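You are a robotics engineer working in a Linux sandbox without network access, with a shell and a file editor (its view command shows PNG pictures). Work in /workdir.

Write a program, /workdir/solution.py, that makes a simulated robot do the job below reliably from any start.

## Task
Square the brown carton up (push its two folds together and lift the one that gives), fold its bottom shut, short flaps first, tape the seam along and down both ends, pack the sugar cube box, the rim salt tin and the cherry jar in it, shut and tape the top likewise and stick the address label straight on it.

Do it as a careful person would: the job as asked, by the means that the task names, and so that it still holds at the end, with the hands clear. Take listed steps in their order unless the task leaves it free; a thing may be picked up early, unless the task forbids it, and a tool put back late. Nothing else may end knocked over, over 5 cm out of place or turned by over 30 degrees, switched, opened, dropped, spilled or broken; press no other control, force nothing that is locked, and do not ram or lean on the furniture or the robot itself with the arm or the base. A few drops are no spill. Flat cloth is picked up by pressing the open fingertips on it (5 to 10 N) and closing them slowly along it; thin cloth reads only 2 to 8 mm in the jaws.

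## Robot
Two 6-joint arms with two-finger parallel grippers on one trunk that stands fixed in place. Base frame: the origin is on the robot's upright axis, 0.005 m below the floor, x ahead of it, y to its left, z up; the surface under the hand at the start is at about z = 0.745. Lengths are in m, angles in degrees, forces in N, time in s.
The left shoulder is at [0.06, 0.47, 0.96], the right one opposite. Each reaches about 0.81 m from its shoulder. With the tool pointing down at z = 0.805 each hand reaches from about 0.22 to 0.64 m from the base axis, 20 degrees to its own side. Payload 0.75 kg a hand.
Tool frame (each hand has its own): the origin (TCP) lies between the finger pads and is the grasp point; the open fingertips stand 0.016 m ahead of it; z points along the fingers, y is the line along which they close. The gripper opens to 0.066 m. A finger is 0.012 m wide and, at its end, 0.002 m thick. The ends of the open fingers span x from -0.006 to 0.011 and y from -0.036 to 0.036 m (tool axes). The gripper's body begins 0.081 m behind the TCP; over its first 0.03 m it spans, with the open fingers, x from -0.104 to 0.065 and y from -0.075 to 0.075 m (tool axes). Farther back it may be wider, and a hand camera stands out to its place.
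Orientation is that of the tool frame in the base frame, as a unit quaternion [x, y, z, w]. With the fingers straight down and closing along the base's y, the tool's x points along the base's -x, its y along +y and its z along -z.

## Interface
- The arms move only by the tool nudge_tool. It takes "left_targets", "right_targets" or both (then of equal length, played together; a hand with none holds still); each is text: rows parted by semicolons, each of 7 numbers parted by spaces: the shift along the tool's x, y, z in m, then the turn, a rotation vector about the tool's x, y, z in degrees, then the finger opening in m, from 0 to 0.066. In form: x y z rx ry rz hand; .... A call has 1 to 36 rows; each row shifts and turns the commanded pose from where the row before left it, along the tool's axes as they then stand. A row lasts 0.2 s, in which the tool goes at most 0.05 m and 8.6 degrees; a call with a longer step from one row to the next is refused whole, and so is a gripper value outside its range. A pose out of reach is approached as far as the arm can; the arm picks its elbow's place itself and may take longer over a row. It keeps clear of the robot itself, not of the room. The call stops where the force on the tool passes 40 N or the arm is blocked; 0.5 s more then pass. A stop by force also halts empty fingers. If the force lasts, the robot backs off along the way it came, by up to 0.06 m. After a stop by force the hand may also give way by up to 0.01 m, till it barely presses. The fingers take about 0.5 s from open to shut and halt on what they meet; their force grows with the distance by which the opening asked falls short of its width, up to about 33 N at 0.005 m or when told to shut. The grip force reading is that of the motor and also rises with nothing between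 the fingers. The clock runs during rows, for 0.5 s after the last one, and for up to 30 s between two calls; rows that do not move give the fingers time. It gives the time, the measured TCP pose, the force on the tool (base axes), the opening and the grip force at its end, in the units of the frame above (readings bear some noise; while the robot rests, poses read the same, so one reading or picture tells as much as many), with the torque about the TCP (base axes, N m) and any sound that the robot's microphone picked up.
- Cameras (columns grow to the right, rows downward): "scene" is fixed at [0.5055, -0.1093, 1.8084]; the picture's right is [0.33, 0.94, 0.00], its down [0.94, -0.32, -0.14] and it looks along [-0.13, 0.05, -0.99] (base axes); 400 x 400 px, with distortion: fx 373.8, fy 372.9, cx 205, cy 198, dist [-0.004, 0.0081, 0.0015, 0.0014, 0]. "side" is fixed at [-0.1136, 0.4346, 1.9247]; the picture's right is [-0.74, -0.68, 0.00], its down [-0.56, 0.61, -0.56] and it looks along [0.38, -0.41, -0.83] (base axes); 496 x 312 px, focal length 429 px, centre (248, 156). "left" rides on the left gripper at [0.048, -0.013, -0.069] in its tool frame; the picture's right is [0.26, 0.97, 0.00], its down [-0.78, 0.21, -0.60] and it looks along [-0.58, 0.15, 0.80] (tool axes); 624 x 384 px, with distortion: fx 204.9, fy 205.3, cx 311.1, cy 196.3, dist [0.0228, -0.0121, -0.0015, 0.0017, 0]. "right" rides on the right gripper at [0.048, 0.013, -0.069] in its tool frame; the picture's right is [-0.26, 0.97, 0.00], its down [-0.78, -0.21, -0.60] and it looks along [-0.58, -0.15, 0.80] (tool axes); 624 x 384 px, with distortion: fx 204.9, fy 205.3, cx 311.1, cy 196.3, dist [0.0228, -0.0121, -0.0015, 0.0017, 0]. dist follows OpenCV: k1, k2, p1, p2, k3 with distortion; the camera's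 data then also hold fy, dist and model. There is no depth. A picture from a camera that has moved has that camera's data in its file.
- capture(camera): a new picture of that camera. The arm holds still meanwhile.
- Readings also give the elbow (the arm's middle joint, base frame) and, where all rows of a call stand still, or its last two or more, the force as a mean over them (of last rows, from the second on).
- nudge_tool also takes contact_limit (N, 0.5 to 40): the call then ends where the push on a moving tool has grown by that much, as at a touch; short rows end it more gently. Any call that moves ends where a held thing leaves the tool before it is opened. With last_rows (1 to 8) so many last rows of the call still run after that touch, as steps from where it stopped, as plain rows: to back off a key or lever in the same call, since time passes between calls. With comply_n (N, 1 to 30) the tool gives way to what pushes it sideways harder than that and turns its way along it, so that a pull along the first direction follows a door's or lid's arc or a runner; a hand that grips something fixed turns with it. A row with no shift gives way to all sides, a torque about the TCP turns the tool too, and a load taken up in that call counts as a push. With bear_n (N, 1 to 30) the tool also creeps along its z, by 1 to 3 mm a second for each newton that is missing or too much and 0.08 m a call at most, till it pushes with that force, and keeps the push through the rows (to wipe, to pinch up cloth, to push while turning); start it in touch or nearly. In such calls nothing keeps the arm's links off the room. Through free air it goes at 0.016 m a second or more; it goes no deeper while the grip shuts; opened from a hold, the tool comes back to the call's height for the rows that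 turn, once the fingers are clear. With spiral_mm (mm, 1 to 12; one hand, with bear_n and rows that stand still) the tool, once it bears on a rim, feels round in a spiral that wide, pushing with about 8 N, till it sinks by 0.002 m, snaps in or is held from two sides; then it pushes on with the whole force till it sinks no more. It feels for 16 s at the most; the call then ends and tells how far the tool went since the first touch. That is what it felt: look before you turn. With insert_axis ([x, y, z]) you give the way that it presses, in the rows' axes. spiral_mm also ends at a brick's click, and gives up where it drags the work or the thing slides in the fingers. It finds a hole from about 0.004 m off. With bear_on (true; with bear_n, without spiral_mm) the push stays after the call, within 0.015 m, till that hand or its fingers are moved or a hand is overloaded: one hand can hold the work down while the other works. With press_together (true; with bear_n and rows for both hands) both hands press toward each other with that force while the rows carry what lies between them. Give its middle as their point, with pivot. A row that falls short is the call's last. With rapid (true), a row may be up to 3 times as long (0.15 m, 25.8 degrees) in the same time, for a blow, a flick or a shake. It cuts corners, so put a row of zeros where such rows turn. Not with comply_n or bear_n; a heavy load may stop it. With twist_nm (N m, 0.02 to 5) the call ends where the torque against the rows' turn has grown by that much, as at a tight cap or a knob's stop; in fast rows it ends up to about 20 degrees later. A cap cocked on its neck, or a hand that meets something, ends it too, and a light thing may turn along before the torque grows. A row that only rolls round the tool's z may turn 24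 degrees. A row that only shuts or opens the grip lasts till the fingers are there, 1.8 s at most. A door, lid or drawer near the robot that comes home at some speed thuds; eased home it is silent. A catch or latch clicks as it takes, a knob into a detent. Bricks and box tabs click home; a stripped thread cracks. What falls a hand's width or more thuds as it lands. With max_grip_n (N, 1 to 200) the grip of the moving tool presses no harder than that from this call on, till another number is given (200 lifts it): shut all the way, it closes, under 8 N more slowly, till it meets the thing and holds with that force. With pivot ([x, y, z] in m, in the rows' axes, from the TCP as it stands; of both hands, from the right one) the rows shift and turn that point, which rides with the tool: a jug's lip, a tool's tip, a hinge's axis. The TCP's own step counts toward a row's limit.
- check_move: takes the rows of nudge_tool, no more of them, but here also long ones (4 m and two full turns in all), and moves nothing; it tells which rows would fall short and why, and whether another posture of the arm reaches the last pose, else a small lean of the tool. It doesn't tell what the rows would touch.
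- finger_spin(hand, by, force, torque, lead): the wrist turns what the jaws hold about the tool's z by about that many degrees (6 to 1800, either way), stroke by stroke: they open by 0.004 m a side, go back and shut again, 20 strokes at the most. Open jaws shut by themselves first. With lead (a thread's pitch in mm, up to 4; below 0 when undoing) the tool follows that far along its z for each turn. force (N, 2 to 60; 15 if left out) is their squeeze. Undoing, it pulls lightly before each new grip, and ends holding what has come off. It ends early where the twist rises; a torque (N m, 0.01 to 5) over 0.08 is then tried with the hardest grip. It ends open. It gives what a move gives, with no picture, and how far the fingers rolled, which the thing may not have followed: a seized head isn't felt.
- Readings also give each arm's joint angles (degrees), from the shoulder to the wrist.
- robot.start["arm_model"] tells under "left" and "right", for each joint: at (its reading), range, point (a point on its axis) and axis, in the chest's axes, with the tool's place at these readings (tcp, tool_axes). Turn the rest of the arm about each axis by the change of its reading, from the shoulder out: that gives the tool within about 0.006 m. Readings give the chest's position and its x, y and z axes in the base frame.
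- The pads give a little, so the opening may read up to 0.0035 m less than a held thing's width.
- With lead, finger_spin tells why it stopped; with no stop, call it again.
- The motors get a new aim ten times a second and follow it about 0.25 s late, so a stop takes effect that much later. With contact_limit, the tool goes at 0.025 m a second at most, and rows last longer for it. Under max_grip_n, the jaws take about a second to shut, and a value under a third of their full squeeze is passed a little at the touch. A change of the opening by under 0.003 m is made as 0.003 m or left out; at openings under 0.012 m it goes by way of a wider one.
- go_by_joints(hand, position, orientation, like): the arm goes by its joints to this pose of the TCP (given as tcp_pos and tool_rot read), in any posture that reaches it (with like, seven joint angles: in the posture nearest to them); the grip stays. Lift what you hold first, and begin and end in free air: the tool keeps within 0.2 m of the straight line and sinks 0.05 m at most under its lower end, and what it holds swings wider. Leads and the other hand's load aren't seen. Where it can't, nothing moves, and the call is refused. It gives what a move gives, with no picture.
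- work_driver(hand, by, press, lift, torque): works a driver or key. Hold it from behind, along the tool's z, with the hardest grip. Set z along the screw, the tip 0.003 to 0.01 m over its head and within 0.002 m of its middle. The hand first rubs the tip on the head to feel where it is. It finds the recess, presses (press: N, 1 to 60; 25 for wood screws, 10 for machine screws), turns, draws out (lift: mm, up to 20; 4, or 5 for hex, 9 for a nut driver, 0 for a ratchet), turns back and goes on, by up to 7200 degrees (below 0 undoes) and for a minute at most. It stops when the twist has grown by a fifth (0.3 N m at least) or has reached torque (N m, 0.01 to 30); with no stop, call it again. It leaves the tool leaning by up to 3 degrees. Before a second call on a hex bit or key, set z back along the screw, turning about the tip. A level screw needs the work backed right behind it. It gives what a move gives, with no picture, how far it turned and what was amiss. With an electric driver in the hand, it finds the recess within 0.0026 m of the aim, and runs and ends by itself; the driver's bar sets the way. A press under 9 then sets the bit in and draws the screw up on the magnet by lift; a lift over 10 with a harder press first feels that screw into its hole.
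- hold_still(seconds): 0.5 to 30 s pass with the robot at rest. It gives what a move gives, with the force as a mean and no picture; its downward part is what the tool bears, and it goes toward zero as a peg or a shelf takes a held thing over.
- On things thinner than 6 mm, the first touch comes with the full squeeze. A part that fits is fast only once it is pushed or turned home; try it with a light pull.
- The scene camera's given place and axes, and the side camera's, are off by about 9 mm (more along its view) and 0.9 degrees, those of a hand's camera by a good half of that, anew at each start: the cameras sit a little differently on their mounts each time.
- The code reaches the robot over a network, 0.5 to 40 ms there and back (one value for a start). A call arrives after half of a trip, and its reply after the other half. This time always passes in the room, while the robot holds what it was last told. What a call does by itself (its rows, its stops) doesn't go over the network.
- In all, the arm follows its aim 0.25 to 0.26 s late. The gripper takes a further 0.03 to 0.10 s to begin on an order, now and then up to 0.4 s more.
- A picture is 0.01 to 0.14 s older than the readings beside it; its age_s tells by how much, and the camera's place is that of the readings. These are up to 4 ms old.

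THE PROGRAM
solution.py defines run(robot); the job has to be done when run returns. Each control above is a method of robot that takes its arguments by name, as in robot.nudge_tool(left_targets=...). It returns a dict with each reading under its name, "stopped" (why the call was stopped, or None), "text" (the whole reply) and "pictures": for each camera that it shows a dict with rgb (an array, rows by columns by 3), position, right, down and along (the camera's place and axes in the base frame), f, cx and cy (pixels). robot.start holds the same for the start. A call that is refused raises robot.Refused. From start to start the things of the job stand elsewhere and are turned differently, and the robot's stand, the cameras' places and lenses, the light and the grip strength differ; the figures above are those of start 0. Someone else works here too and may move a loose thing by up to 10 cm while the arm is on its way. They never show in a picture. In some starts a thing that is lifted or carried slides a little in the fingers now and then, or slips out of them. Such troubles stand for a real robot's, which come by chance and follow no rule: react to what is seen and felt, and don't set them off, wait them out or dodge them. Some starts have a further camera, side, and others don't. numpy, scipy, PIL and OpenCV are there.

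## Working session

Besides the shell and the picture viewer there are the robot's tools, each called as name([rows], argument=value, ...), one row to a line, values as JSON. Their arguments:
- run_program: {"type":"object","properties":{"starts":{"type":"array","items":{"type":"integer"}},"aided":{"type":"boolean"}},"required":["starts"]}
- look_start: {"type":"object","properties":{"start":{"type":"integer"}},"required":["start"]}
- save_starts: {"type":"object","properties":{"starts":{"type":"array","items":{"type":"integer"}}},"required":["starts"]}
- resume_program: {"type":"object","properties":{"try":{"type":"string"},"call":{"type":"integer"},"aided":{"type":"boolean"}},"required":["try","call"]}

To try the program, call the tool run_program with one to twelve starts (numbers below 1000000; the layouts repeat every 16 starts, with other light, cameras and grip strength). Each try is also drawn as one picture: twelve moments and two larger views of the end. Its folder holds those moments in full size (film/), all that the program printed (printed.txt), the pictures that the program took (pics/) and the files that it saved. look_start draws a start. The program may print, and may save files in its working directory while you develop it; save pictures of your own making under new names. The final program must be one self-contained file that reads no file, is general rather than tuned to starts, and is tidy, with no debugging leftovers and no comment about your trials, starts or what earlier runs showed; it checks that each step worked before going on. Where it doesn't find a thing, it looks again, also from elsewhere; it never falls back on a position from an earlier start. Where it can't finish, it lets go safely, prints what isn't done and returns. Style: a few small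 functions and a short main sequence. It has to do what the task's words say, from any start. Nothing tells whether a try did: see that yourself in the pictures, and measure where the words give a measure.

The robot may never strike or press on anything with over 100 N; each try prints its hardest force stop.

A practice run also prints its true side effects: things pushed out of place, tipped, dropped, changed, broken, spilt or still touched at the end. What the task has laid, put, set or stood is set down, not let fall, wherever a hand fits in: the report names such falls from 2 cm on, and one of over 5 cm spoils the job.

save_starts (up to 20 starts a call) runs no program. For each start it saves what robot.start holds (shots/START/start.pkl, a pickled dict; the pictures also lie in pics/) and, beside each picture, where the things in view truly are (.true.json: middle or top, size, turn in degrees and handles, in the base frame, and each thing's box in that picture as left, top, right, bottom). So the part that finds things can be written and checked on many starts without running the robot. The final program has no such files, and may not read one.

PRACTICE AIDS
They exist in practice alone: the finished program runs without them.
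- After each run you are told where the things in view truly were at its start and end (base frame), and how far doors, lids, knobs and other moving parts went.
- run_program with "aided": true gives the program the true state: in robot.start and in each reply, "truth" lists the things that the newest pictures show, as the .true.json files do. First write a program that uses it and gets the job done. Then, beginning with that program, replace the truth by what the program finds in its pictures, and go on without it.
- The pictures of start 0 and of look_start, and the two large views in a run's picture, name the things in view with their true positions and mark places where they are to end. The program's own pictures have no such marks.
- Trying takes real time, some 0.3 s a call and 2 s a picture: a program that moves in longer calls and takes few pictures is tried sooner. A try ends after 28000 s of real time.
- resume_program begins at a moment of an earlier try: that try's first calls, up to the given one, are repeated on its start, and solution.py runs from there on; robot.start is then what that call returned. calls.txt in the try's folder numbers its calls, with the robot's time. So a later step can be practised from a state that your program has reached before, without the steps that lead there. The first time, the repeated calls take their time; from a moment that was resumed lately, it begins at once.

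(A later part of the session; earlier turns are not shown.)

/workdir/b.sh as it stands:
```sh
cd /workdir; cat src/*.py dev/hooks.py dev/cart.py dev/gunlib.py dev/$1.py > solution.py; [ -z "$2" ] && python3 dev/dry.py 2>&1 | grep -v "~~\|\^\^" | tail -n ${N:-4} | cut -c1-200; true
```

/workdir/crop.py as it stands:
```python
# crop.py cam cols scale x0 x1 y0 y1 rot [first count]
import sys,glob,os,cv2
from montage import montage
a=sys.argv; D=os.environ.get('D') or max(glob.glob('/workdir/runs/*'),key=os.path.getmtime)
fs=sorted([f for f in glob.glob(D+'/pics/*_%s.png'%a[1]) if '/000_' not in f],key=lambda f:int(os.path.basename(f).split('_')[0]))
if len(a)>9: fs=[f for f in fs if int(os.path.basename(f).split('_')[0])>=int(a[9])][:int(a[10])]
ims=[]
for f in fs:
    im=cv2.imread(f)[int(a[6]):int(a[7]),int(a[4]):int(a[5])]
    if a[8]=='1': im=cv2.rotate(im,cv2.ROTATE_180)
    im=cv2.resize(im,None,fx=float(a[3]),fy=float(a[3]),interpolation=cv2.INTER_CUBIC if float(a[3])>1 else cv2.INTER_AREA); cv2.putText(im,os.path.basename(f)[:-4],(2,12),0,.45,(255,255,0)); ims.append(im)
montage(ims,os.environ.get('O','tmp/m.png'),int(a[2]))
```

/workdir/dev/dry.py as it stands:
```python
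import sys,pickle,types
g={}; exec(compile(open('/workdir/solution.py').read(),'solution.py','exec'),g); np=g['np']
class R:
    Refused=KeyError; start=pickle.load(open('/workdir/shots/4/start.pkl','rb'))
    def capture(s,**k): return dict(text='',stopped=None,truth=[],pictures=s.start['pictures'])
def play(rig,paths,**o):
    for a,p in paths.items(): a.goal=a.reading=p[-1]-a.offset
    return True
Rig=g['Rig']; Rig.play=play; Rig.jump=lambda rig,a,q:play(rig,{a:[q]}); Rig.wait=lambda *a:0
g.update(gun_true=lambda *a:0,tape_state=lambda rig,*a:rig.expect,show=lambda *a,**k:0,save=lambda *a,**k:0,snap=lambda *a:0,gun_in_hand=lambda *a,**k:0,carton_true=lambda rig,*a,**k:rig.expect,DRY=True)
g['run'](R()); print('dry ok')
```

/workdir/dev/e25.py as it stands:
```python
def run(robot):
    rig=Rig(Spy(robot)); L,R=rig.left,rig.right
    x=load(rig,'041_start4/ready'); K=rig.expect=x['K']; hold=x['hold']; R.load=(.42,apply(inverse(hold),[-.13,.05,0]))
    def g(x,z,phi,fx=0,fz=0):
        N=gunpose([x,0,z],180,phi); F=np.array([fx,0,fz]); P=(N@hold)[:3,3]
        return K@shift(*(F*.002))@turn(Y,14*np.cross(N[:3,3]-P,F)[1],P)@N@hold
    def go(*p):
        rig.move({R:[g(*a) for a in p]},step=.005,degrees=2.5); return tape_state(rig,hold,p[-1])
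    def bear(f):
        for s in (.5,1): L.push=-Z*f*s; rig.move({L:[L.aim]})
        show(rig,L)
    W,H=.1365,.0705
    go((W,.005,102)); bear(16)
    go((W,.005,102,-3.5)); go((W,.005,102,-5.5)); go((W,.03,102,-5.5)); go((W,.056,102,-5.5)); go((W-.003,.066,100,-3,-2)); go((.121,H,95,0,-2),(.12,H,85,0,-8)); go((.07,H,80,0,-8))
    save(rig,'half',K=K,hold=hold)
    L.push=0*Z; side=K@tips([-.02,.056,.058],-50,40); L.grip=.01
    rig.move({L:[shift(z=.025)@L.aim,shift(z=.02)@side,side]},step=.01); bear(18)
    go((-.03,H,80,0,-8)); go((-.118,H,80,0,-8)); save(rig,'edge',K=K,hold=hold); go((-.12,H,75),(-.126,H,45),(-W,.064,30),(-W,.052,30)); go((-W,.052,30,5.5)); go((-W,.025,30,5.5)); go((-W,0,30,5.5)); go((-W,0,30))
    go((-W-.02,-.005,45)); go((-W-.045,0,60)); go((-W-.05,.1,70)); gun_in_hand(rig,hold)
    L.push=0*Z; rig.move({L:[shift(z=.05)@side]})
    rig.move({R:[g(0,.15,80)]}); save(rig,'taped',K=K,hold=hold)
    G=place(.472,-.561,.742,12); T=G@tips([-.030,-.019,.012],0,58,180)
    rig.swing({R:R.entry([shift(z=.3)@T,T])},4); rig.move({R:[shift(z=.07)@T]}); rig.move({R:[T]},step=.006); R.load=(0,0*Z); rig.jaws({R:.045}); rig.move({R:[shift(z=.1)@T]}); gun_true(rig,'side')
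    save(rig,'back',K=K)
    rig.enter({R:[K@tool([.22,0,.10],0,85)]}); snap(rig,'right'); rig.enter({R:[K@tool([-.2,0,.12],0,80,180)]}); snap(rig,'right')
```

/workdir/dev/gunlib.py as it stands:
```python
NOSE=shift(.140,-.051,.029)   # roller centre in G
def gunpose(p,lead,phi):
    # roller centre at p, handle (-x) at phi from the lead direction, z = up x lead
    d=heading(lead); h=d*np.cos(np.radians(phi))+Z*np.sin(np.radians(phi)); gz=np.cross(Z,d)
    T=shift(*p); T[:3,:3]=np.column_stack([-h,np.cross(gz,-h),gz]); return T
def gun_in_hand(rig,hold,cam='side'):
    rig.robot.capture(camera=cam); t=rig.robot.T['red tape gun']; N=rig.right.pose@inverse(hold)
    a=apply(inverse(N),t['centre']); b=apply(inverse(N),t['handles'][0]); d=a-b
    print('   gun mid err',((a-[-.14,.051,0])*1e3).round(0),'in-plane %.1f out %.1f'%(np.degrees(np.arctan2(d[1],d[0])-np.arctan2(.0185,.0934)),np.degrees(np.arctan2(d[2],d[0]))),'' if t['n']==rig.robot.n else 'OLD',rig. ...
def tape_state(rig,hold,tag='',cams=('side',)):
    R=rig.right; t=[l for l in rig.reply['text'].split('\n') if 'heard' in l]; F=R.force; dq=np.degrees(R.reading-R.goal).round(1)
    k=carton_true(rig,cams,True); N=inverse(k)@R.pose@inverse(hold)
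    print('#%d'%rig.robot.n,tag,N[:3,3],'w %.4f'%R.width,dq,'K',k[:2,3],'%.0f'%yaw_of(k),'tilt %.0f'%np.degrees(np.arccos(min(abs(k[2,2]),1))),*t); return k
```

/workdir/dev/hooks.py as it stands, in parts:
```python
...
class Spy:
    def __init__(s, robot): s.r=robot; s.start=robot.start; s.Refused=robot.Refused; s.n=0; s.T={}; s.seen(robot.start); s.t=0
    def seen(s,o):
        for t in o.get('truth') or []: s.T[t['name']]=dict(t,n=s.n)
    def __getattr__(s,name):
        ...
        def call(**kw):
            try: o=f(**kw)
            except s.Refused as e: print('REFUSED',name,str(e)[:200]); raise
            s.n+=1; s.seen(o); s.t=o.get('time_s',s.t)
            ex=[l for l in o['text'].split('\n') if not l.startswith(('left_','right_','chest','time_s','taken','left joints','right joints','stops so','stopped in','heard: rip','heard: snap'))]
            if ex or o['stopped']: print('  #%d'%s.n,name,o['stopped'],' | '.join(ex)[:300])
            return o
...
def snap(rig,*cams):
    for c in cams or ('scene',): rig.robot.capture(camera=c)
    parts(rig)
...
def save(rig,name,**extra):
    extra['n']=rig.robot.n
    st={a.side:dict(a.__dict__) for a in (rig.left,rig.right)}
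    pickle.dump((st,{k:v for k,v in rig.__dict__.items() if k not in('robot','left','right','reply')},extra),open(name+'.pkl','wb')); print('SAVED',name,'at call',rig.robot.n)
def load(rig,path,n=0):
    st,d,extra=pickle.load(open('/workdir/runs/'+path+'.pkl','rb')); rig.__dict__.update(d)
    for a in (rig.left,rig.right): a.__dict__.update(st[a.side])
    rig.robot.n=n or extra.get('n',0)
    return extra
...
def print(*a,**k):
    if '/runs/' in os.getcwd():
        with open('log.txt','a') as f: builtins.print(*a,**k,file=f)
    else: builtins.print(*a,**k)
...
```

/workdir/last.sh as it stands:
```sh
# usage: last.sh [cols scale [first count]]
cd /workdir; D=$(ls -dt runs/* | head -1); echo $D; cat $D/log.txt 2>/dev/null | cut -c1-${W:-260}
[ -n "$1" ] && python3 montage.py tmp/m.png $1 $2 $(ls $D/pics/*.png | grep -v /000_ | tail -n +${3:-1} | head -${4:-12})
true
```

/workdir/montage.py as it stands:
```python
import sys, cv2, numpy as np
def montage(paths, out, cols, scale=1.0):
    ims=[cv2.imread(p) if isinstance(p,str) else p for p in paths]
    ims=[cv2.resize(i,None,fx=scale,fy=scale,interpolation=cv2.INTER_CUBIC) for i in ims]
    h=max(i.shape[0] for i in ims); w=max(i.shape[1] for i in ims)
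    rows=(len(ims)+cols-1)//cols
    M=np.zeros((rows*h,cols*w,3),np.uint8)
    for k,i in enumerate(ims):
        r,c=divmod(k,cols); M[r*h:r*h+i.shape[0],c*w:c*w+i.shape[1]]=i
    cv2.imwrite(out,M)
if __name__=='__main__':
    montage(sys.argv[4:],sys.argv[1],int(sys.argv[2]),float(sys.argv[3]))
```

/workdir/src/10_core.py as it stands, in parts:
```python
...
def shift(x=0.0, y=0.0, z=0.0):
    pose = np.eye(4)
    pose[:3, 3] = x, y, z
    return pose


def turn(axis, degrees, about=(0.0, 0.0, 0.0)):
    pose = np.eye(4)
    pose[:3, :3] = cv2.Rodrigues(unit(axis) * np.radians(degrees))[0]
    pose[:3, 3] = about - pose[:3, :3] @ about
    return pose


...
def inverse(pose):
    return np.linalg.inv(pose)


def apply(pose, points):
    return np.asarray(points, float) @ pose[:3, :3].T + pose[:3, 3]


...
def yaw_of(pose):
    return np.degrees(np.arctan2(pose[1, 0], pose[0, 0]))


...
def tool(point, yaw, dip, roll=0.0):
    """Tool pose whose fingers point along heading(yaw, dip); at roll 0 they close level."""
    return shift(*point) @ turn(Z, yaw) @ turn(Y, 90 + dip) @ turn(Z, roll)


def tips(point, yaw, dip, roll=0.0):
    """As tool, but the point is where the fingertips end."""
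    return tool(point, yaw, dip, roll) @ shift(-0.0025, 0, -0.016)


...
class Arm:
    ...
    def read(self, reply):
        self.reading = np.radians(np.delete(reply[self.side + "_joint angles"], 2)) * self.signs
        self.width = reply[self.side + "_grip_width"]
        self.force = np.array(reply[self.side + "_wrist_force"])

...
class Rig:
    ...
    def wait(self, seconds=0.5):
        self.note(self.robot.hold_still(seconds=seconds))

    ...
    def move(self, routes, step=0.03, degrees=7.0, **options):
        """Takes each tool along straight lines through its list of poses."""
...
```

View /workdir/tmp/m.png

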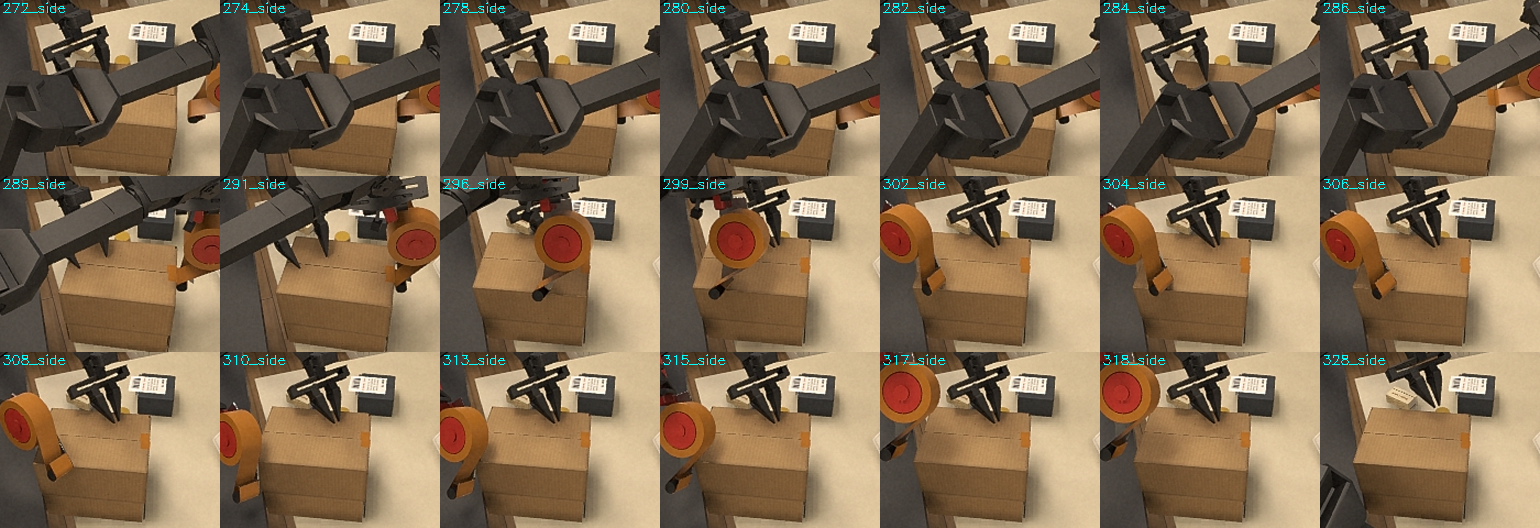

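View /workdir/tmp/m2.png

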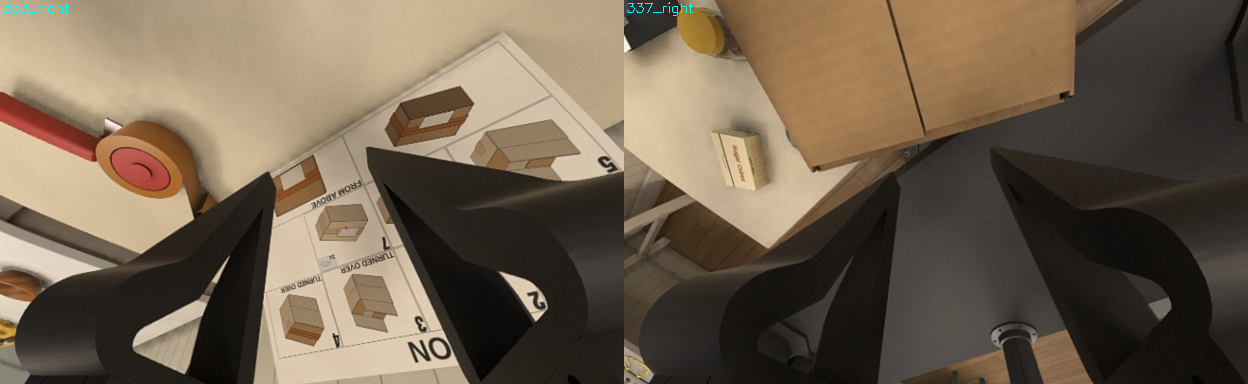

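```bash
cd /workdir && python3 - <<'E'
s=open('dev/e25.py').read()
a=s.index("    go((W,.005,102,-3.5))"); b=s.index("    save(rig,'half'")
s=s[:a]+"    snap(rig,'right'); go((W,.005,102,-4.5)); go((W,.048,102,-4.5)); go((W,H,100,-3)); go((.10,H,88,0,-8)); go((.07,H,82,0,-8))\n"+s[b:]
a=s.index("    go((-.03,H,80,0,-8))"); b=s.index("    go((-W-.02")
s=s[:a]+"    go((0,H,75,0,-8)); go((-.10,H,40,0,-6)); gun_in_hand(rig,hold); go((-.135,H,38,0,-6)); go((-.145,.05,32)); go((-W,.05,30,5)); go((-W,.025,30,5)); go((-W,0,30,5)); go((-W,0,30))\n"+s[b:]
s=s.replace("N=gunpose([x,0,z],180,phi)","N=turn(X,3,[x,0,z])@gunpose([x,0,z],180,phi)")
s=s.replace("K@tool([.22,0,.10],0,85)","K@tool([.21,0,.07],0,85,180)").replace("K@tool([-.2,0,.12],0,80,180)","K@tool([-.2,0,.09],0,85)")
open('dev/e25.py','w').write(s)
E
sh b.sh e25
```

```text
dry ok
```

resume_program(try="041_start4", call=224, aided=true)

```text
start 4: the program ran to its end; ended at 400 s after 62 calls; force stops 0; side effects: none; picture: runs/046_start4/film.png
truly, at the start (base frame, m): brown carton middle [0.401, -0.137, 0.744], turned -88.0 degrees; sugar cube box middle [0.337, 0.19, 0.759], turned 132.0 degrees; brown carton inside top [0.352, -0.139, 0.831], turned -88.0 degrees; rim salt tin middle [0.296, 0.061, 0.759], turned 123.0 degrees; cherry jar middle [0.429, 0.044, 0.772], turned 159.0 degrees; address label middle [0.541, 0.134, 0.817], turned -113.0 degrees; brown carton left bottom flap middle [0.305, -0.105, 0.751], turned to 0.0 degrees (shut 90.0, open 0.0); brown carton front bottom flap middle [0.302, -0.14, 0.744], turned to 0.0 degrees (shut 90.0, open 0.0); brown carton left wall middle [0.4, -0.102, 0.751], turned to 2.0 degrees (shut 90.0, open 0.0); brown carton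 back bottom flap middle [0.307, -0.31, 0.754], turned to 0.0 degrees (shut 90.0, open 0.0); brown carton back wall middle [0.406, -0.307, 0.754], turned to 178.0 degrees (shut 90.0, open 0.0); brown carton left top flap middle [0.495, -0.099, 0.751], turned to 0.0 degrees (shut 90.0, open 0.0); label feeder middle [0.565, 0.123, 0.78], turned -113.0 degrees; brown carton front top flap middle [0.5, -0.134, 0.744], turned to 0.0 degrees (shut 90.0, open 0.0); brown carton back top flap middle [0.505, -0.304, 0.754], turned to 0.0 degrees (shut 90.0, open 0.0)
truly, at the end (base frame, m): brown carton middle [0.348, -0.276, 0.884], turned -21.0 degrees; sugar cube box middle [0.337, 0.19, 0.759], turned 132.0 degrees; brown carton inside top [0.379, -0.195, 0.933], turned -21.0 degrees; rim salt tin middle [0.296, 0.061, 0.759], turned 123.0 degrees; cherry jar middle [0.436, 0.049, 0.772], turned 161.0 degrees; address label middle [0.541, 0.134, 0.817], turned -113.0 degrees; brown carton back bottom flap middle [0.392, -0.153, 0.939], turned to 90.3 degrees (shut 90.0, open 0.0); brown carton left bottom flap middle [0.305, -0.165, 0.936], turned to 90.0 degrees (shut 90.0, open 0.0); brown carton left wall middle [0.264, -0.15, 0.884], turned to 91.3 degrees (shut 90.0, open 0.0); brown carton back wall middle [0.407, -0.113, 0.884], turned to 88.7 degrees (shut 90.0, open 0.0); brown carton front bottom flap middle [0.363, -0.236, 0.939], turned to 90.2 degrees (shut 90.0, open 0.0); brown carton right bottom flap middle [0.45, -0.224, 0.936], turned to 90.0 degrees (shut 90.0, open 0.0); brown carton left top flap middle [0.264, -0.15, 0.789], turned to -0.0 degrees (shut 90.0, open 0.0); brown carton right wall middle [0.491, -0.239, 0.884], turned to 91.3 degrees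 (shut 90.0, open 0.0); brown carton back top flap middle [0.407, -0.114, 0.785], turned to 1.1 degrees (shut 90.0, open 0.0); brown carton front top flap middle [0.348, -0.276, 0.785], turned to 0.6 degrees (shut 90.0, open 0.0)
truly, parts that move: brown carton left bottom flap turns from 90 (shut) to 0 (open) degrees: 0 at the start, 0 to 90 on the way, 90 at the end; brown carton front bottom flap turns from 90 (shut) to 0 (open) degrees: 0 at the start, 0 to 90.3 on the way, 90.2 at the end; brown carton left wall turns from 90 (shut) to 0 (open) degrees: 2 at the start, 2 to 91.3 on the way, 91.3 at the end; brown carton back bottom flap turns from 90 (shut) to 0 (open) degrees: 0 at the start, 0 to 90.3 on the way, 90.3 at the end; brown carton back wall turns from 90 (shut) to 0 (open) degrees: 178 at the start, 88.7 to 178 on the way, 88.7 at the end; brown carton left top flap turns from 90 (shut) to 0 (open) degrees: 0 at the start, 0 to 0 on the way, -0 at the end; brown carton front top flap turns from 90 (shut) to 0 (open) degrees: 0 at the start, 0 to 2.1 on the way, 0.6 at the end; brown carton back top flap turns from 90 (shut) to 0 (open) degrees: 0 at the start, -0.1 to 1.1 on the way, 1.1 at the end
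```

```bash
cd /workdir && W=170 ./last.sh; python3 crop.py side 7 1.1 130 330 80 240 0 280 21;  O=tmp/m2.png python3 crop.py right 3 .82 0 624 0 384 0; python3 -c "
import cv2,numpy as np
a,b=cv2.imread('tmp/m.png'),cv2.imread('tmp/m2.png'); w=max(a.shape[1],b.shape[1])
cv2.imwrite('tmp/m.png',np.vstack([np.pad(i,((0,0),(0,w-i.shape[1]),(0,0))) for i in (a,b)]))" ; cat > stack.py <<'E'
import cv2,numpy as np,sys
I=[cv2.imread(f) for f in sys.argv[1:] or ('tmp/m.png','tmp/m2.png')]; w=max(i.shape[1] for i in I)
cv2.imwrite('tmp/m.png',np.vstack([np.pad(i,((0,0),(0,w-i.shape[1]),(0,0))) for i in I]))
E
```

```text
runs/046_start4
#226 (0.1365, 0.005, 102) [ 0.138 -0.     0.006] w 0.0218 [ 0.1  0.  -0.4 -0.4  0.1  0.3] K [ 0.373 -0.194] -22 tilt 0
#228  l at [ 0.31  -0.161  0.958] err [-2.  -2.5 10.8] dq [-0.2 -0.7 -0.  -0.2 -0.6  0.4] F [-3. 10. 21.] w 0.0659
   carton [0.341, -0.275, 0.884] -22.0 90 BBF=90 BTF=0 BW=88 FBF=90 LBF=90 LTF=0 LW=91 RBF=90 RW=91
#231 (0.1365, 0.005, 102, -4.5) [ 0.114 -0.003  0.019] w 0.0237 [-0.7 -0.  -0.7 -0.6 -0.8 -2.7] K [ 0.372 -0.194] -22 tilt 0 heard: rip
#233 (0.1365, 0.048, 102, -4.5) [ 0.111 -0.004  0.061] w 0.0244 [-0.7 -0.2 -0.1 -0.6 -0.6 -2.6] K [ 0.372 -0.194] -22 tilt 0 heard: rip
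#235 (0.1365, 0.0705, 100, -3) [0.113 0.002 0.08 ] w 0.0218 [-0.1  0.3 -0.7 -0.  -0.2 -0.1] K [ 0.372 -0.194] -22 tilt 0 heard: rip
#237 (0.1, 0.0705, 88, 0, -8) [0.109 0.008 0.073] w 0.0222 [-0.1 -1.5 -0.7  1.  -0.3  0.9] K [ 0.372 -0.194] -22 tilt 0
#239 (0.07, 0.0705, 82, 0, -8) [0.078 0.005 0.073] w 0.0218 [-0.3 -1.2 -1.1  0.5  0.  -0.7] K [ 0.372 -0.194] -22 tilt 0 heard: rip, rip
SAVED half at call 239
#242  l at [ 0.374 -0.124  0.959] err [2.3 0.7 5.1] dq [ 0.2 -0.4  0.1 -0.3 -0.4  0.2] F [ 5. -7. 23.] w 0.0104
#244 (0, 0.0705, 75, 0, -8) [0.004 0.005 0.073] w 0.0218 [-0.6 -1.4 -0.8  0.2 -0.7 -1.3] K [ 0.373 -0.194] -22 tilt 0
#247 (-0.1, 0.0705, 40, 0, -6) [-0.115  0.003  0.053] w 0.0248 [-0.4 -0.2 -0.5 -1.4  0.2 -3.1] K [ 0.373 -0.194] -22 tilt 0
   gun mid err [-2.  6.  6.] in-plane 9.7 out 6.3  [-0.25, -0.58, 0.31]
#250 (-0.135, 0.0705, 38, 0, -6) [-0.16   0.001  0.039] w 0.0229 [-0.3 -0.   0.1 -0.3 -0.3 -0.1] K [ 0.373 -0.194] -22 tilt 0
#252 (-0.145, 0.05, 32) [-0.144 -0.003  0.049] w 0.0229 [-0.1 -0.   0.2  0.2  0.1  0.1] K [ 0.373 -0.194] -22 tilt 0
#254 (-0.1365, 0.05, 30, 5) [-0.123  0.002  0.065] w 0.0244 [ 0.5 -0.1 -0.   0.6 -0.6  1.6] K [ 0.377 -0.195] -21 tilt 0
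#256 (-0.1365, 0.025, 30, 5) [-0.123  0.003  0.042] w 0.0244 [ 0.5 -0.2 -0.1  0.2 -0.4  1.9] K [ 0.377 -0.195] -21 tilt 0
#258 (-0.1365, 0, 30, 5) [-0.123  0.003  0.017] w 0.0244 [ 0.6 -0.2  0.2 -0.1 -0.3  2.5] K [ 0.377 -0.195] -21 tilt 0
#260 (-0.1365, 0, 30) [-0.142  0.001  0.001] w 0.0241 [-0.  -0.2 -0.2  0.1  0.1  0.1] K [ 0.377 -0.195] -21 tilt 0
#262 (-0.1565, -0.005, 45) [-0.16   0.    -0.004] w 0.0241 [-0.1 -0.4  0.3 -0.1 -0.  -0. ] K [ 0.377 -0.195] -21 tilt 0
#264 (-0.1815, 0, 60) [-0.185  0.003  0.002] w 0.0237 [-0.1 -0.2 -0.1 -0.2  0.1  0. ] K [ 0.377 -0.195] -21 tilt 0
#266 (-0.1865, 0.1, 70) [-0.19   0.002  0.102] w 0.0237 [-0.5 -0.5  0.1  0.4 -0.3 -0.5] K [ 0.377 -0.195] -21 tilt 0
   gun mid err [ 6. -3.  6.] in-plane -6.5 out 1.9  [0.37, -0.03, 0.14]
SAVED taped at call 269
   gun [0.479, -0.564, 0.771] 13.0 0 [0.742, 0.8] [[0.392, -0.602, 0.771]] fresh
SAVED back at call 276
   carton [0.348, -0.276, 0.884] -21.0 90 BBF=90 BTF=1 BW=88 FBF=90 LBF=90 LW=91 RBF=90 RTF=0 RW=91
   carton [0.348, -0.276, 0.884] -21.0 90 BBF=90 BTF=1 BW=88 FBF=90 FTF=0 LBF=90 LTF=0 LW=91 RBF=90 RW=91
```

View /workdir/tmp/m.png

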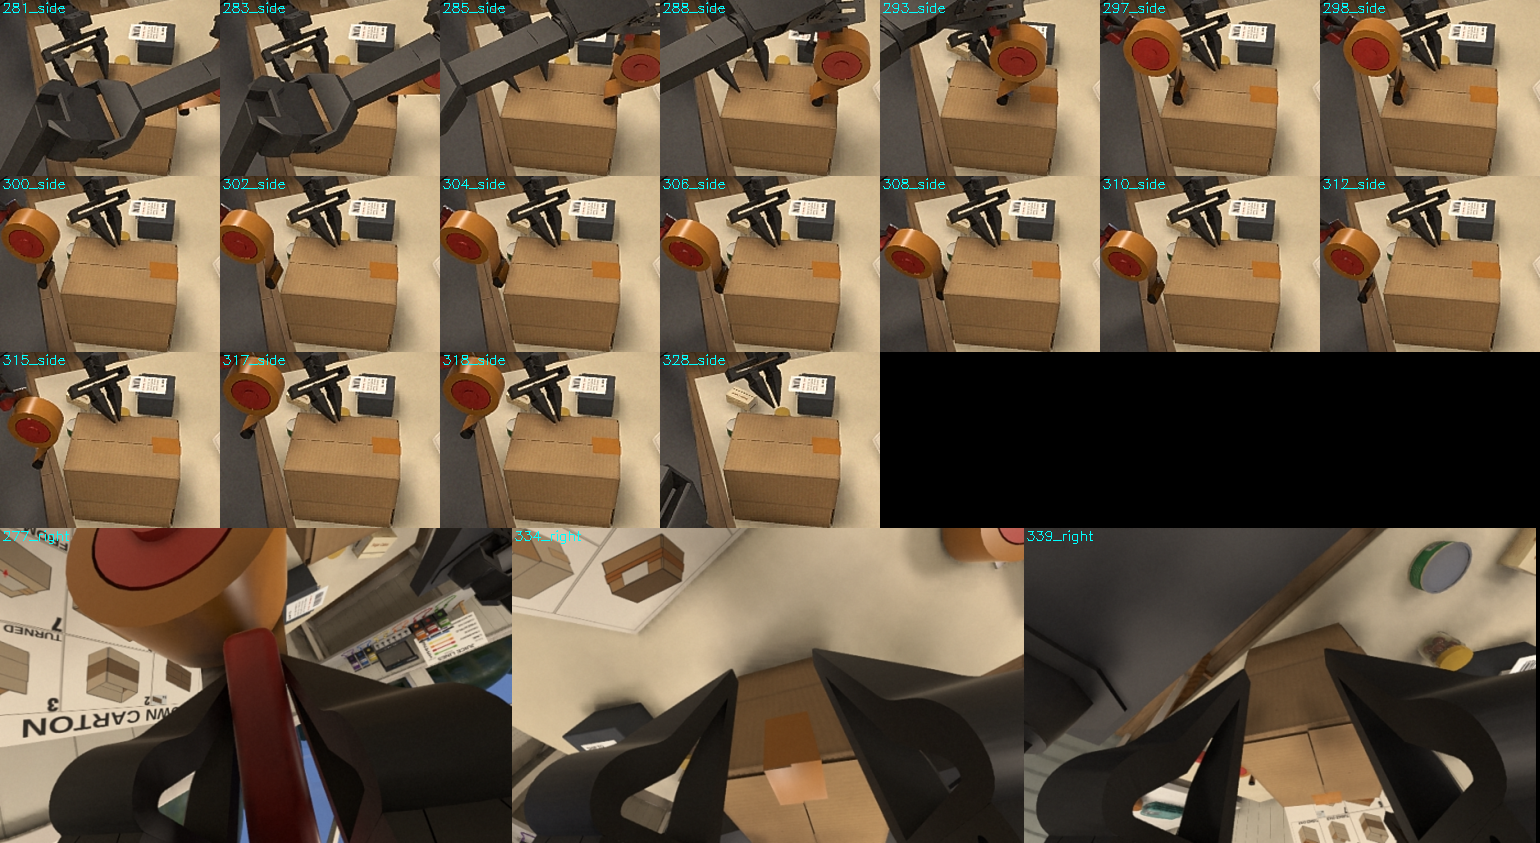

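```bash
cd /workdir && ls runs/046_start4; sed -n 228,250p runs/046_start4/calls.txt | cut -c1-200; cat runs/046_start4/printed.txt | head; python3 crop.py side 4 4 200 295 120 215 0 288 4
```

```text
back.pkl
calls.txt
film
film.png
half.pkl
log.txt
pics
printed.txt
solution.py
taped.pkl
228 298.1 s nudge_tool
229 298.1 s capture
230 299.8 s nudge_tool
231 299.8 s capture
232 302.3 s nudge_tool
233 302.3 s capture
234 304.3 s nudge_tool
235 304.3 s capture
236 307.8 s nudge_tool
237 307.8 s capture
238 310.5 s nudge_tool
239 310.5 s capture
240 313.9 s nudge_tool
241 314.8 s nudge_tool
242 315.7 s nudge_tool
243 320.2 s nudge_tool
244 320.2 s capture
245 328.0 s nudge_tool
246 329.9 s nudge_tool
247 329.9 s capture
248 329.9 s capture
249 332.4 s nudge_tool
250 332.4 s capture
```

View /workdir/tmp/m.png

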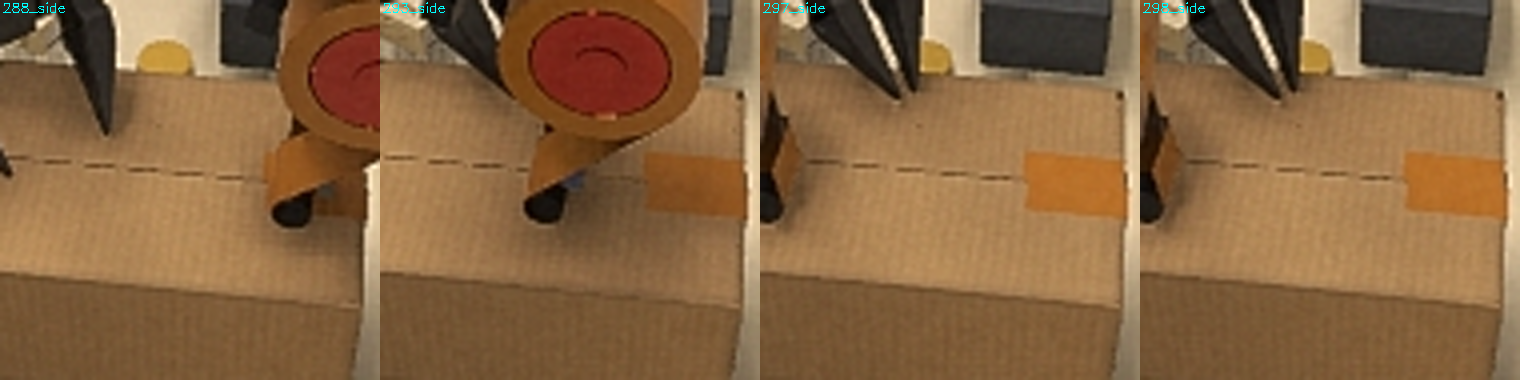

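```bash
cd /workdir && python3 - <<'E'
s=open('dev/hooks.py').read()
s=s.replace("            s.n+=1; s.seen(o);","            s.n+=1; s.seen(o); s.H+=['%d:'%s.n+l[7:] for l in o['text'].split('\\n') if l.startswith('heard')];").replace("s.n=0; s.T={};","s.n=0; s.H=[]; s.T={};")
open('dev/hooks.py','w').write(s)
s=open('dev/gunlib.py').read()
s=s.replace("t=[l for l in rig.reply['text'].split('\\n') if 'heard' in l]","t=rig.robot.H; rig.robot.H=[]")
s+='''
class Taper:
    def __init__(s,rig,K,hold): s.rig,s.K,s.hold=rig,K,hold; s.lean=3; s.y=0
    def g(s,x,z,phi,fx=0,fz=0):
        N=shift(y=s.y)@turn(X,s.lean,[x,0,z])@gunpose([x,0,z],180,phi); F=np.array([fx,0,fz]); P=(N@s.hold)[:3,3]
        return s.K@shift(*(F*.002))@turn(Y,14*np.cross(N[:3,3]-P,F)[1],P)@N@s.hold
    def go(s,*p,step=.005):
        s.rig.move({s.rig.right:[s.g(*a) for a in p]},step=step,degrees=step*500); return tape_state(s.rig,s.hold,p[-1])
    def bear(s,f):
        L=s.rig.left
        for k in (.5,1): L.push=-Z*f*k; s.rig.move({L:[L.aim]})
W,H=.1365,.0705
'''
open('dev/gunlib.py','w').write(s)
E
cat > dev/e26.py <<'E'
def run(robot):
    rig=Rig(Spy(robot)); L,R=rig.left,rig.right
    x=load(rig,'046_start4/half'); K=rig.expect=x['K']; hold=x['hold']; t=Taper(rig,K,hold); go=t.go
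    go((.045,H,90,0,-8)); rig.wait(6); go((.02,H,90,0,-8))
    L.push=0*Z; side=K@tips([-.02,.056,.058],-50,40); L.grip=.01
    rig.move({L:[shift(z=.025)@L.aim,shift(z=.02)@side,side]},step=.01); t.bear(18)
    go((-.005,H,90,0,-8)); go((-.03,H,80,0,-8)); go((-.055,H,70,0,-8)); go((-.08,H,60,0,-8)); gun_in_hand(rig,hold); go((-.08,H,90,0,-8)); go((-.11,H,90,0,-8)); save(rig,'edge',K=K,hold=hold)
E
sh b.sh e26
```

```text
dry ok
```

resume_program(try="046_start4", call=239, aided=true)

```text
start 4: the program ran to its end; ended at 343 s after 21 calls; force stops 0; side effects: gift carton back bottom is still touched; gift gun is still touched; picture: runs/047_start4/film.png
truly, at the start (base frame, m): brown carton middle [0.401, -0.137, 0.744], turned -88.0 degrees; sugar cube box middle [0.337, 0.19, 0.759], turned 132.0 degrees; brown carton inside top [0.352, -0.139, 0.831], turned -88.0 degrees; rim salt tin middle [0.296, 0.061, 0.759], turned 123.0 degrees; cherry jar middle [0.429, 0.044, 0.772], turned 159.0 degrees; address label middle [0.541, 0.134, 0.817], turned -113.0 degrees; brown carton left bottom flap middle [0.305, -0.105, 0.751], turned to 0.0 degrees (shut 90.0, open 0.0); brown carton front bottom flap middle [0.302, -0.14, 0.744], turned to 0.0 degrees (shut 90.0, open 0.0); brown carton left wall middle [0.4, -0.102, 0.751], turned to 2.0 degrees (shut 90.0, open 0.0); brown carton back bottom flap middle [0.307, -0.31, 0.754], turned to 0.0 degrees (shut 90.0, open 0.0); brown carton back wall middle [0.406, -0.307, 0.754], turned to 178.0 degrees (shut 90.0, open 0.0); brown carton left top flap middle [0.495, -0.099, 0.751], turned to 0.0 degrees (shut 90.0, open 0.0); label feeder middle [0.565, 0.123, 0.78], turned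 -113.0 degrees; brown carton front top flap middle [0.5, -0.134, 0.744], turned to 0.0 degrees (shut 90.0, open 0.0); brown carton back top flap middle [0.505, -0.304, 0.754], turned to 0.0 degrees (shut 90.0, open 0.0)
truly, at the end (base frame, m): brown carton middle [0.341, -0.275, 0.884], turned -22.0 degrees; sugar cube box middle [0.337, 0.19, 0.759], turned 132.0 degrees; brown carton inside top [0.374, -0.195, 0.933], turned -22.0 degrees; rim salt tin middle [0.296, 0.061, 0.759], turned 123.0 degrees; cherry jar middle [0.436, 0.049, 0.772], turned 161.0 degrees; address label middle [0.541, 0.134, 0.817], turned -113.0 degrees; brown carton back bottom flap middle [0.387, -0.153, 0.939], turned to 90.3 degrees (shut 90.0, open 0.0); red tape gun middle [0.317, -0.187, 1.098], turned -51.0 degrees; brown carton back wall middle [0.404, -0.113, 0.884], turned to 88.8 degrees (shut 90.0, open 0.0); brown carton left bottom flap middle [0.3, -0.163, 0.935], turned to 90.0 degrees (shut 90.0, open 0.0); brown carton front bottom flap middle [0.358, -0.235, 0.939], turned to 90.3 degrees (shut 90.0, open 0.0); brown carton right bottom flap middle [0.445, -0.225, 0.935], turned to 90.0 degrees (shut 90.0, open 0.0); brown carton left wall middle [0.26, -0.147, 0.884], turned to 91.2 degrees (shut 90.0, open 0.0); brown carton back top flap middle [0.404, -0.113, 0.785], turned to 0.3 degrees (shut 90.0, open 0.0); brown carton right wall middle [0.485, -0.24, 0.884], turned to 91.2 degrees (shut 90.0, open 0.0); brown carton left top flap middle [0.26, -0.147, 0.789], turned to -0.0 degrees (shut 90.0, open 0.0)
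truly, parts that move: brown carton left bottom flap turns from 90 (shut) to 0 (open) degrees: 0 at the start, 0 to 90 on the way, 90 at the end; brown carton front bottom flap turns from 90 (shut) to 0 (open) degrees: 0 at the start, 0 to 90.3 on the way, 90.3 at the end; brown carton left wall turns from 90 (shut) to 0 (open) degrees: 2 at the start, 2 to 91.3 on the way, 91.2 at the end; brown carton back bottom flap turns from 90 (shut) to 0 (open) degrees: 0 at the start, 0 to 90.3 on the way, 90.3 at the end; brown carton back wall turns from 90 (shut) to 0 (open) degrees: 178 at the start, 88.7 to 178 on the way, 88.8 at the end; brown carton left top flap turns from 90 (shut) to 0 (open) degrees: 0 at the start, 0 to 0 on the way, -0 at the end; brown carton front top flap turns from 90 (shut) to 0 (open) degrees: 0 at the start, 0 to 2.1 on the way, 1.9 at the end; brown carton back top flap turns from 90 (shut) to 0 (open) degrees: 0 at the start, -0.1 to 0.3 on the way, 0.3 at the end
```

```bash
cd /workdir && W=170 ./last.sh; python3 crop.py side 5 2.4 170 298 130 205 0
```

```text
runs/047_start4
#241 (0.045, 0.0705, 90, 0, -8) [0.063 0.01  0.072] w 0.0218 [-0.2 -1.  -1.4  0.7 -0.6  0. ] K [ 0.373 -0.194] -22 tilt 0
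#244 (0.02, 0.0705, 90, 0, -8) [0.036 0.007 0.072] w 0.0218 [-0.2 -1.4 -1.1  0.5 -0.3 -0. ] K [ 0.373 -0.194] -22 tilt 0 243:rip
#249 (-0.005, 0.0705, 90, 0, -8) [0.012 0.006 0.072] w 0.0218 [-0.5 -1.4 -1.2  0.6 -0.1  0. ] K [ 0.373 -0.194] -22 tilt 0
#251 (-0.03, 0.0705, 80, 0, -8) [-0.024  0.007  0.073] w 0.0218 [-0.3 -1.3 -0.9  0.5 -0.7 -0.5] K [ 0.373 -0.194] -22 tilt 0
#253 (-0.055, 0.0705, 70, 0, -8) [-0.056  0.007  0.073] w 0.0218 [-0.5 -1.5 -0.9 -0.3 -0.9 -1.5] K [ 0.373 -0.194] -22 tilt 0
#255 (-0.08, 0.0705, 60, 0, -8) [-0.092  0.007  0.065] w 0.0233 [-0.1 -0.8 -0.9 -1.1 -0.6 -2.4] K [ 0.373 -0.194] -22 tilt 0 254:snap
   gun mid err [-2.  3.  7.] in-plane 5.7 out 5.9  [0.14, -0.58, 0.22]
#258 (-0.08, 0.0705, 90, 0, -8) [-0.065  0.01   0.07 ] w 0.0218 [-0.4 -0.5 -1.6  0.8 -0.3  0.1] K [ 0.373 -0.194] -22 tilt 0
#260 (-0.11, 0.0705, 90, 0, -8) [-0.093  0.006  0.069] w 0.0218 [-0.6 -1.4 -0.7  0.5 -0.6 -0.3] K [ 0.373 -0.194] -22 tilt 0
SAVED edge at call 260
```

View /workdir/tmp/m.png

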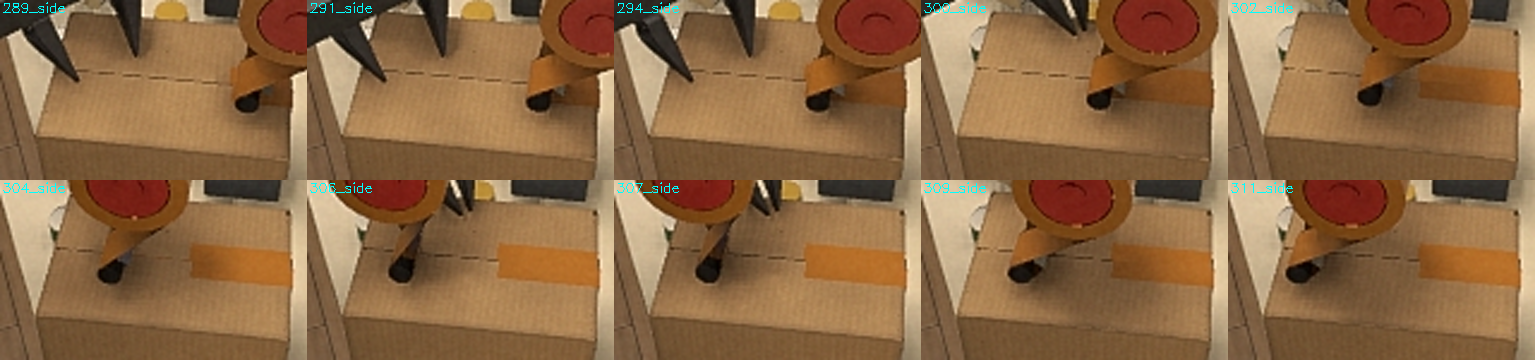

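```bash
cd /workdir && python3 - <<'E'
s=open('dev/gunlib.py').read()
a=s.index("    print('#%d'%rig.robot.n,tag"); b=s.index("\nclass Taper")
s=s[:a]+'''    G=rig.robot.T.get('red tape gun'); txt=''
    if G and G['n']>rig.robot.n-len(cams):
        m,h=apply(inverse(k),G['centre']),apply(inverse(k),G['handles'][0]); d=m-h; phi=np.degrees(np.arctan2(-d[2],d[0]))+11.2; P=apply(gunpose(m,180,phi),[.14,-.051,0]); sl=d[1]/d[2]
        txt='TRUE x %.3f y %.3f z %.3f phi %.0f lean %.1f'%(P[0],m[1]+sl*(P[2]-m[2]),P[2],phi,-np.degrees(sl))
    print('#%d'%rig.robot.n,tag,N[:3,3],txt,'w %.1f'%(R.width*1e3),'K',k[:2,3],'%.0f'%yaw_of(k),*t); return k
'''+s[b:]
open('dev/gunlib.py','w').write(s)
E
cat > dev/e26.py <<'E'
def run(robot):
    rig=Rig(Spy(robot)); L,R=rig.left,rig.right
    x=load(rig,'046_start4/half'); K=rig.expect=x['K']; hold=x['hold']; t=Taper(rig,K,hold); go=t.go
    go((.07,H,82,0,-8)); t.y=.006; t.lean=1.5
    go((.06,H,82,0,-8))
    L.push=0*Z; side=K@tips([-.02,.056,.058],-50,40); L.grip=.01
    rig.move({L:[shift(z=.025)@L.aim,shift(z=.02)@side]},step=.01)
    go((.04,H,82,0,-8));go((.02,H,82,0,-8)); rig.move({L:[side]},step=.01); t.bear(18)
    go((0,H,82,0,-8)); go((-.02,H,82,0,-8)); go((-.04,H,72,0,-8)); go((-.06,H,62,0,-7)); go((-.08,H,52,0,-6)); go((-.10,H,42,0,-6)); save(rig,'edge',K=K,hold=hold)
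    go((-.135,H,38,0,-6)); go((-.145,.05,32)); go((-W,.05,30,5)); go((-W,.05,30,7)); go((-W,.025,30,7)); go((-W,0,30,7)); go((-W,0,30));go((-W-.045,0,60)); go((-W-.05,.1,70))
E
sh b.sh e26
```

```text
dry ok
```

resume_program(try="046_start4", call=239, aided=true)

```text
start 4: the program ran to its end; ended at 359 s after 42 calls; force stops 0; side effects: gift carton back bottom is still touched; gift gun is still touched; picture: runs/048_start4/film.png
truly, at the start (base frame, m): brown carton middle [0.401, -0.137, 0.744], turned -88.0 degrees; sugar cube box middle [0.337, 0.19, 0.759], turned 132.0 degrees; brown carton inside top [0.352, -0.139, 0.831], turned -88.0 degrees; rim salt tin middle [0.296, 0.061, 0.759], turned 123.0 degrees; cherry jar middle [0.429, 0.044, 0.772], turned 159.0 degrees; address label middle [0.541, 0.134, 0.817], turned -113.0 degrees; brown carton left bottom flap middle [0.305, -0.105, 0.751], turned to 0.0 degrees (shut 90.0, open 0.0); brown carton front bottom flap middle [0.302, -0.14, 0.744], turned to 0.0 degrees (shut 90.0, open 0.0); brown carton left wall middle [0.4, -0.102, 0.751], turned to 2.0 degrees (shut 90.0, open 0.0); brown carton back bottom flap middle [0.307, -0.31, 0.754], turned to 0.0 degrees (shut 90.0, open 0.0); brown carton back wall middle [0.406, -0.307, 0.754], turned to 178.0 degrees (shut 90.0, open 0.0); brown carton left top flap middle [0.495, -0.099, 0.751], turned to 0.0 degrees (shut 90.0, open 0.0); label feeder middle [0.565, 0.123, 0.78], turned -113.0 degrees; brown carton front top flap middle [0.5, -0.134, 0.744], turned to 0.0 degrees (shut 90.0, open 0.0); brown carton back top flap middle [0.505, -0.304, 0.754], turned to 0.0 degrees (shut 90.0, open 0.0)
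truly, at the end (base frame, m): brown carton middle [0.363, -0.28, 0.884], turned -19.0 degrees; sugar cube box middle [0.337, 0.19, 0.759], turned 132.0 degrees; brown carton inside top [0.391, -0.198, 0.933], turned -19.0 degrees; rim salt tin middle [0.296, 0.061, 0.759], turned 123.0 degrees; cherry jar middle [0.436, 0.049, 0.772], turned 161.0 degrees; address label middle [0.541, 0.134, 0.817], turned -113.0 degrees; brown carton back bottom flap middle [0.401, -0.156, 0.939], turned to 90.3 degrees (shut 90.0, open 0.0); red tape gun middle [0.198, -0.127, 1.128], turned -23.0 degrees; brown carton left bottom flap middle [0.315, -0.171, 0.935], turned to 90.0 degrees (shut 90.0, open 0.0); brown carton back wall middle [0.415, -0.115, 0.884], turned to 88.7 degrees (shut 90.0, open 0.0); brown carton front bottom flap middle [0.377, -0.24, 0.939], turned to 90.2 degrees (shut 90.0, open 0.0); brown carton left wall middle [0.274, -0.158, 0.884], turned to 91.3 degrees (shut 90.0, open 0.0); brown carton right bottom flap middle [0.463, -0.224, 0.936], turned to 90.0 degrees (shut 90.0, open 0.0); brown carton back top flap middle [0.415, -0.116, 0.785], turned to 1.1 degrees (shut 90.0, open 0.0); brown carton right wall middle [0.504, -0.237, 0.884], turned to 91.3 degrees (shut 90.0, open 0.0); brown carton left top flap middle [0.274, -0.158, 0.789], turned to -0.0 degrees (shut 90.0, open 0.0)
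truly, parts that move: brown carton left bottom flap turns from 90 (shut) to 0 (open) degrees: 0 at the start, 0 to 90 on the way, 90 at the end; brown carton front bottom flap turns from 90 (shut) to 0 (open) degrees: 0 at the start, 0 to 90.3 on the way, 90.2 at the end; brown carton left wall turns from 90 (shut) to 0 (open) degrees: 2 at the start, 2 to 91.3 on the way, 91.3 at the end; brown carton back bottom flap turns from 90 (shut) to 0 (open) degrees: 0 at the start, 0 to 90.3 on the way, 90.3 at the end; brown carton back wall turns from 90 (shut) to 0 (open) degrees: 178 at the start, 88.7 to 178 on the way, 88.7 at the end; brown carton left top flap turns from 90 (shut) to 0 (open) degrees: 0 at the start, 0 to 0 on the way, -0 at the end; brown carton front top flap turns from 90 (shut) to 0 (open) degrees: 0 at the start, 0 to 2.1 on the way, 1.4 at the end; brown carton back top flap turns from 90 (shut) to 0 (open) degrees: 0 at the start, -0.1 to 1.1 on the way, 1.1 at the end
```

```bash
cd /workdir && W=170 ./last.sh; python3 crop.py side 7 1.5 150 298 130 205 0
```

```text
runs/048_start4
#241 (0.07, 0.0705, 82, 0, -8) [0.079 0.005 0.073] TRUE x 0.076 y -0.010 z 0.071 phi 80 lean 0.6 w 21.8 K [ 0.372 -0.194] -22
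#243 (0.06, 0.0705, 82, 0, -8) [0.071 0.011 0.072] TRUE x 0.069 y -0.006 z 0.071 phi 80 lean -1.3 w 21.8 K [ 0.373 -0.193] -22
#246 (0.04, 0.0705, 82, 0, -8) [0.05  0.011 0.073] TRUE x 0.049 y -0.009 z 0.070 phi 80 lean -1.9 w 21.8 K [ 0.373 -0.193] -22 245:rip
#248 (0.02, 0.0705, 82, 0, -8) [0.03  0.01  0.073] TRUE x 0.029 y -0.009 z 0.071 phi 80 lean -1.9 w 21.8 K [ 0.373 -0.193] -22 247:rip
#253 (0, 0.0705, 82, 0, -8) [0.01  0.011 0.072] TRUE x 0.009 y -0.007 z 0.070 phi 80 lean -1.3 w 21.8 K [ 0.373 -0.193] -22 252:rip
#255 (-0.02, 0.0705, 82, 0, -8) [-0.01   0.012  0.072] TRUE x -0.010 y -0.009 z 0.070 phi 80 lean -1.9 w 21.8 K [ 0.373 -0.193] -22 254:rip
#257 (-0.04, 0.0705, 72, 0, -8) [-0.04   0.011  0.073] TRUE x -0.042 y -0.010 z 0.071 phi 74 lean -1.5 w 21.8 K [ 0.373 -0.193] -22 256:rip, rip
#259 (-0.06, 0.0705, 62, 0, -7) [-0.067  0.01   0.072] TRUE x -0.062 y -0.010 z 0.070 phi 64 lean -1.7 w 22.2 K [ 0.373 -0.193] -22 258:rip
#261 (-0.08, 0.0705, 52, 0, -6) [-0.087  0.011  0.064] TRUE x -0.069 y -0.011 z 0.070 phi 50 lean -3.8 w 23.7 K [ 0.373 -0.194] -22
#263 (-0.1, 0.0705, 42, 0, -6) [-0.113  0.01   0.054] TRUE x -0.089 y -0.017 z 0.069 phi 40 lean -7.0 w 24.4 K [ 0.373 -0.194] -22
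SAVED edge at call 263
#265 (-0.135, 0.0705, 38, 0, -6) [-0.161  0.007  0.039] TRUE x -0.169 y -0.023 z 0.030 phi 52 lean -6.7 w 22.6 K [ 0.373 -0.194] -22
#267 (-0.145, 0.05, 32) [-0.145  0.003  0.049] TRUE x -0.151 y -0.032 z 0.036 phi 36 lean -11.3 w 22.6 K [ 0.373 -0.194] -22
#269 (-0.1365, 0.05, 30, 5) [-0.126  0.008  0.064] TRUE x -0.141 y -0.048 z 0.039 phi 33 lean -20.7 w 24.1 K [ 0.379 -0.195] -21
#271 (-0.1365, 0.05, 30, 7) [-0.126  0.011  0.073] TRUE x -0.140 y -0.055 z 0.047 phi 29 lean -28.9 w 24.1 K [ 0.388 -0.197] -19 270:snap, rip
#273 (-0.1365, 0.025, 30, 7) [-0.126  0.014  0.051] TRUE x -0.140 y -0.058 z 0.024 phi 29 lean -31.3 w 24.1 K [ 0.388 -0.198] -19 272:rip
#275 (-0.1365, 0, 30, 7) [-0.126  0.013  0.027] TRUE x -0.141 y -0.059 z 0.000 phi 29 lean -31.3 w 24.1 K [ 0.389 -0.198] -19 274:rip
#277 (-0.1365, 0, 30) [-0.155  0.014  0.002] TRUE x -0.174 y -0.043 z -0.020 phi 40 lean -21.2 w 24.1 K [ 0.389 -0.198] -19
#279 (-0.1815, 0, 60) [-0.199  0.017  0.002] TRUE x -0.219 y 0.001 z -0.007 phi 68 lean -2.4 w 23.3 K [ 0.389 -0.198] -19
#281 (-0.1865, 0.1, 70) [-0.202  0.015  0.103] TRUE x -0.222 y 0.000 z 0.097 phi 77 lean -1.6 w 23.3 K [ 0.389 -0.198] -19 280:snap
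```

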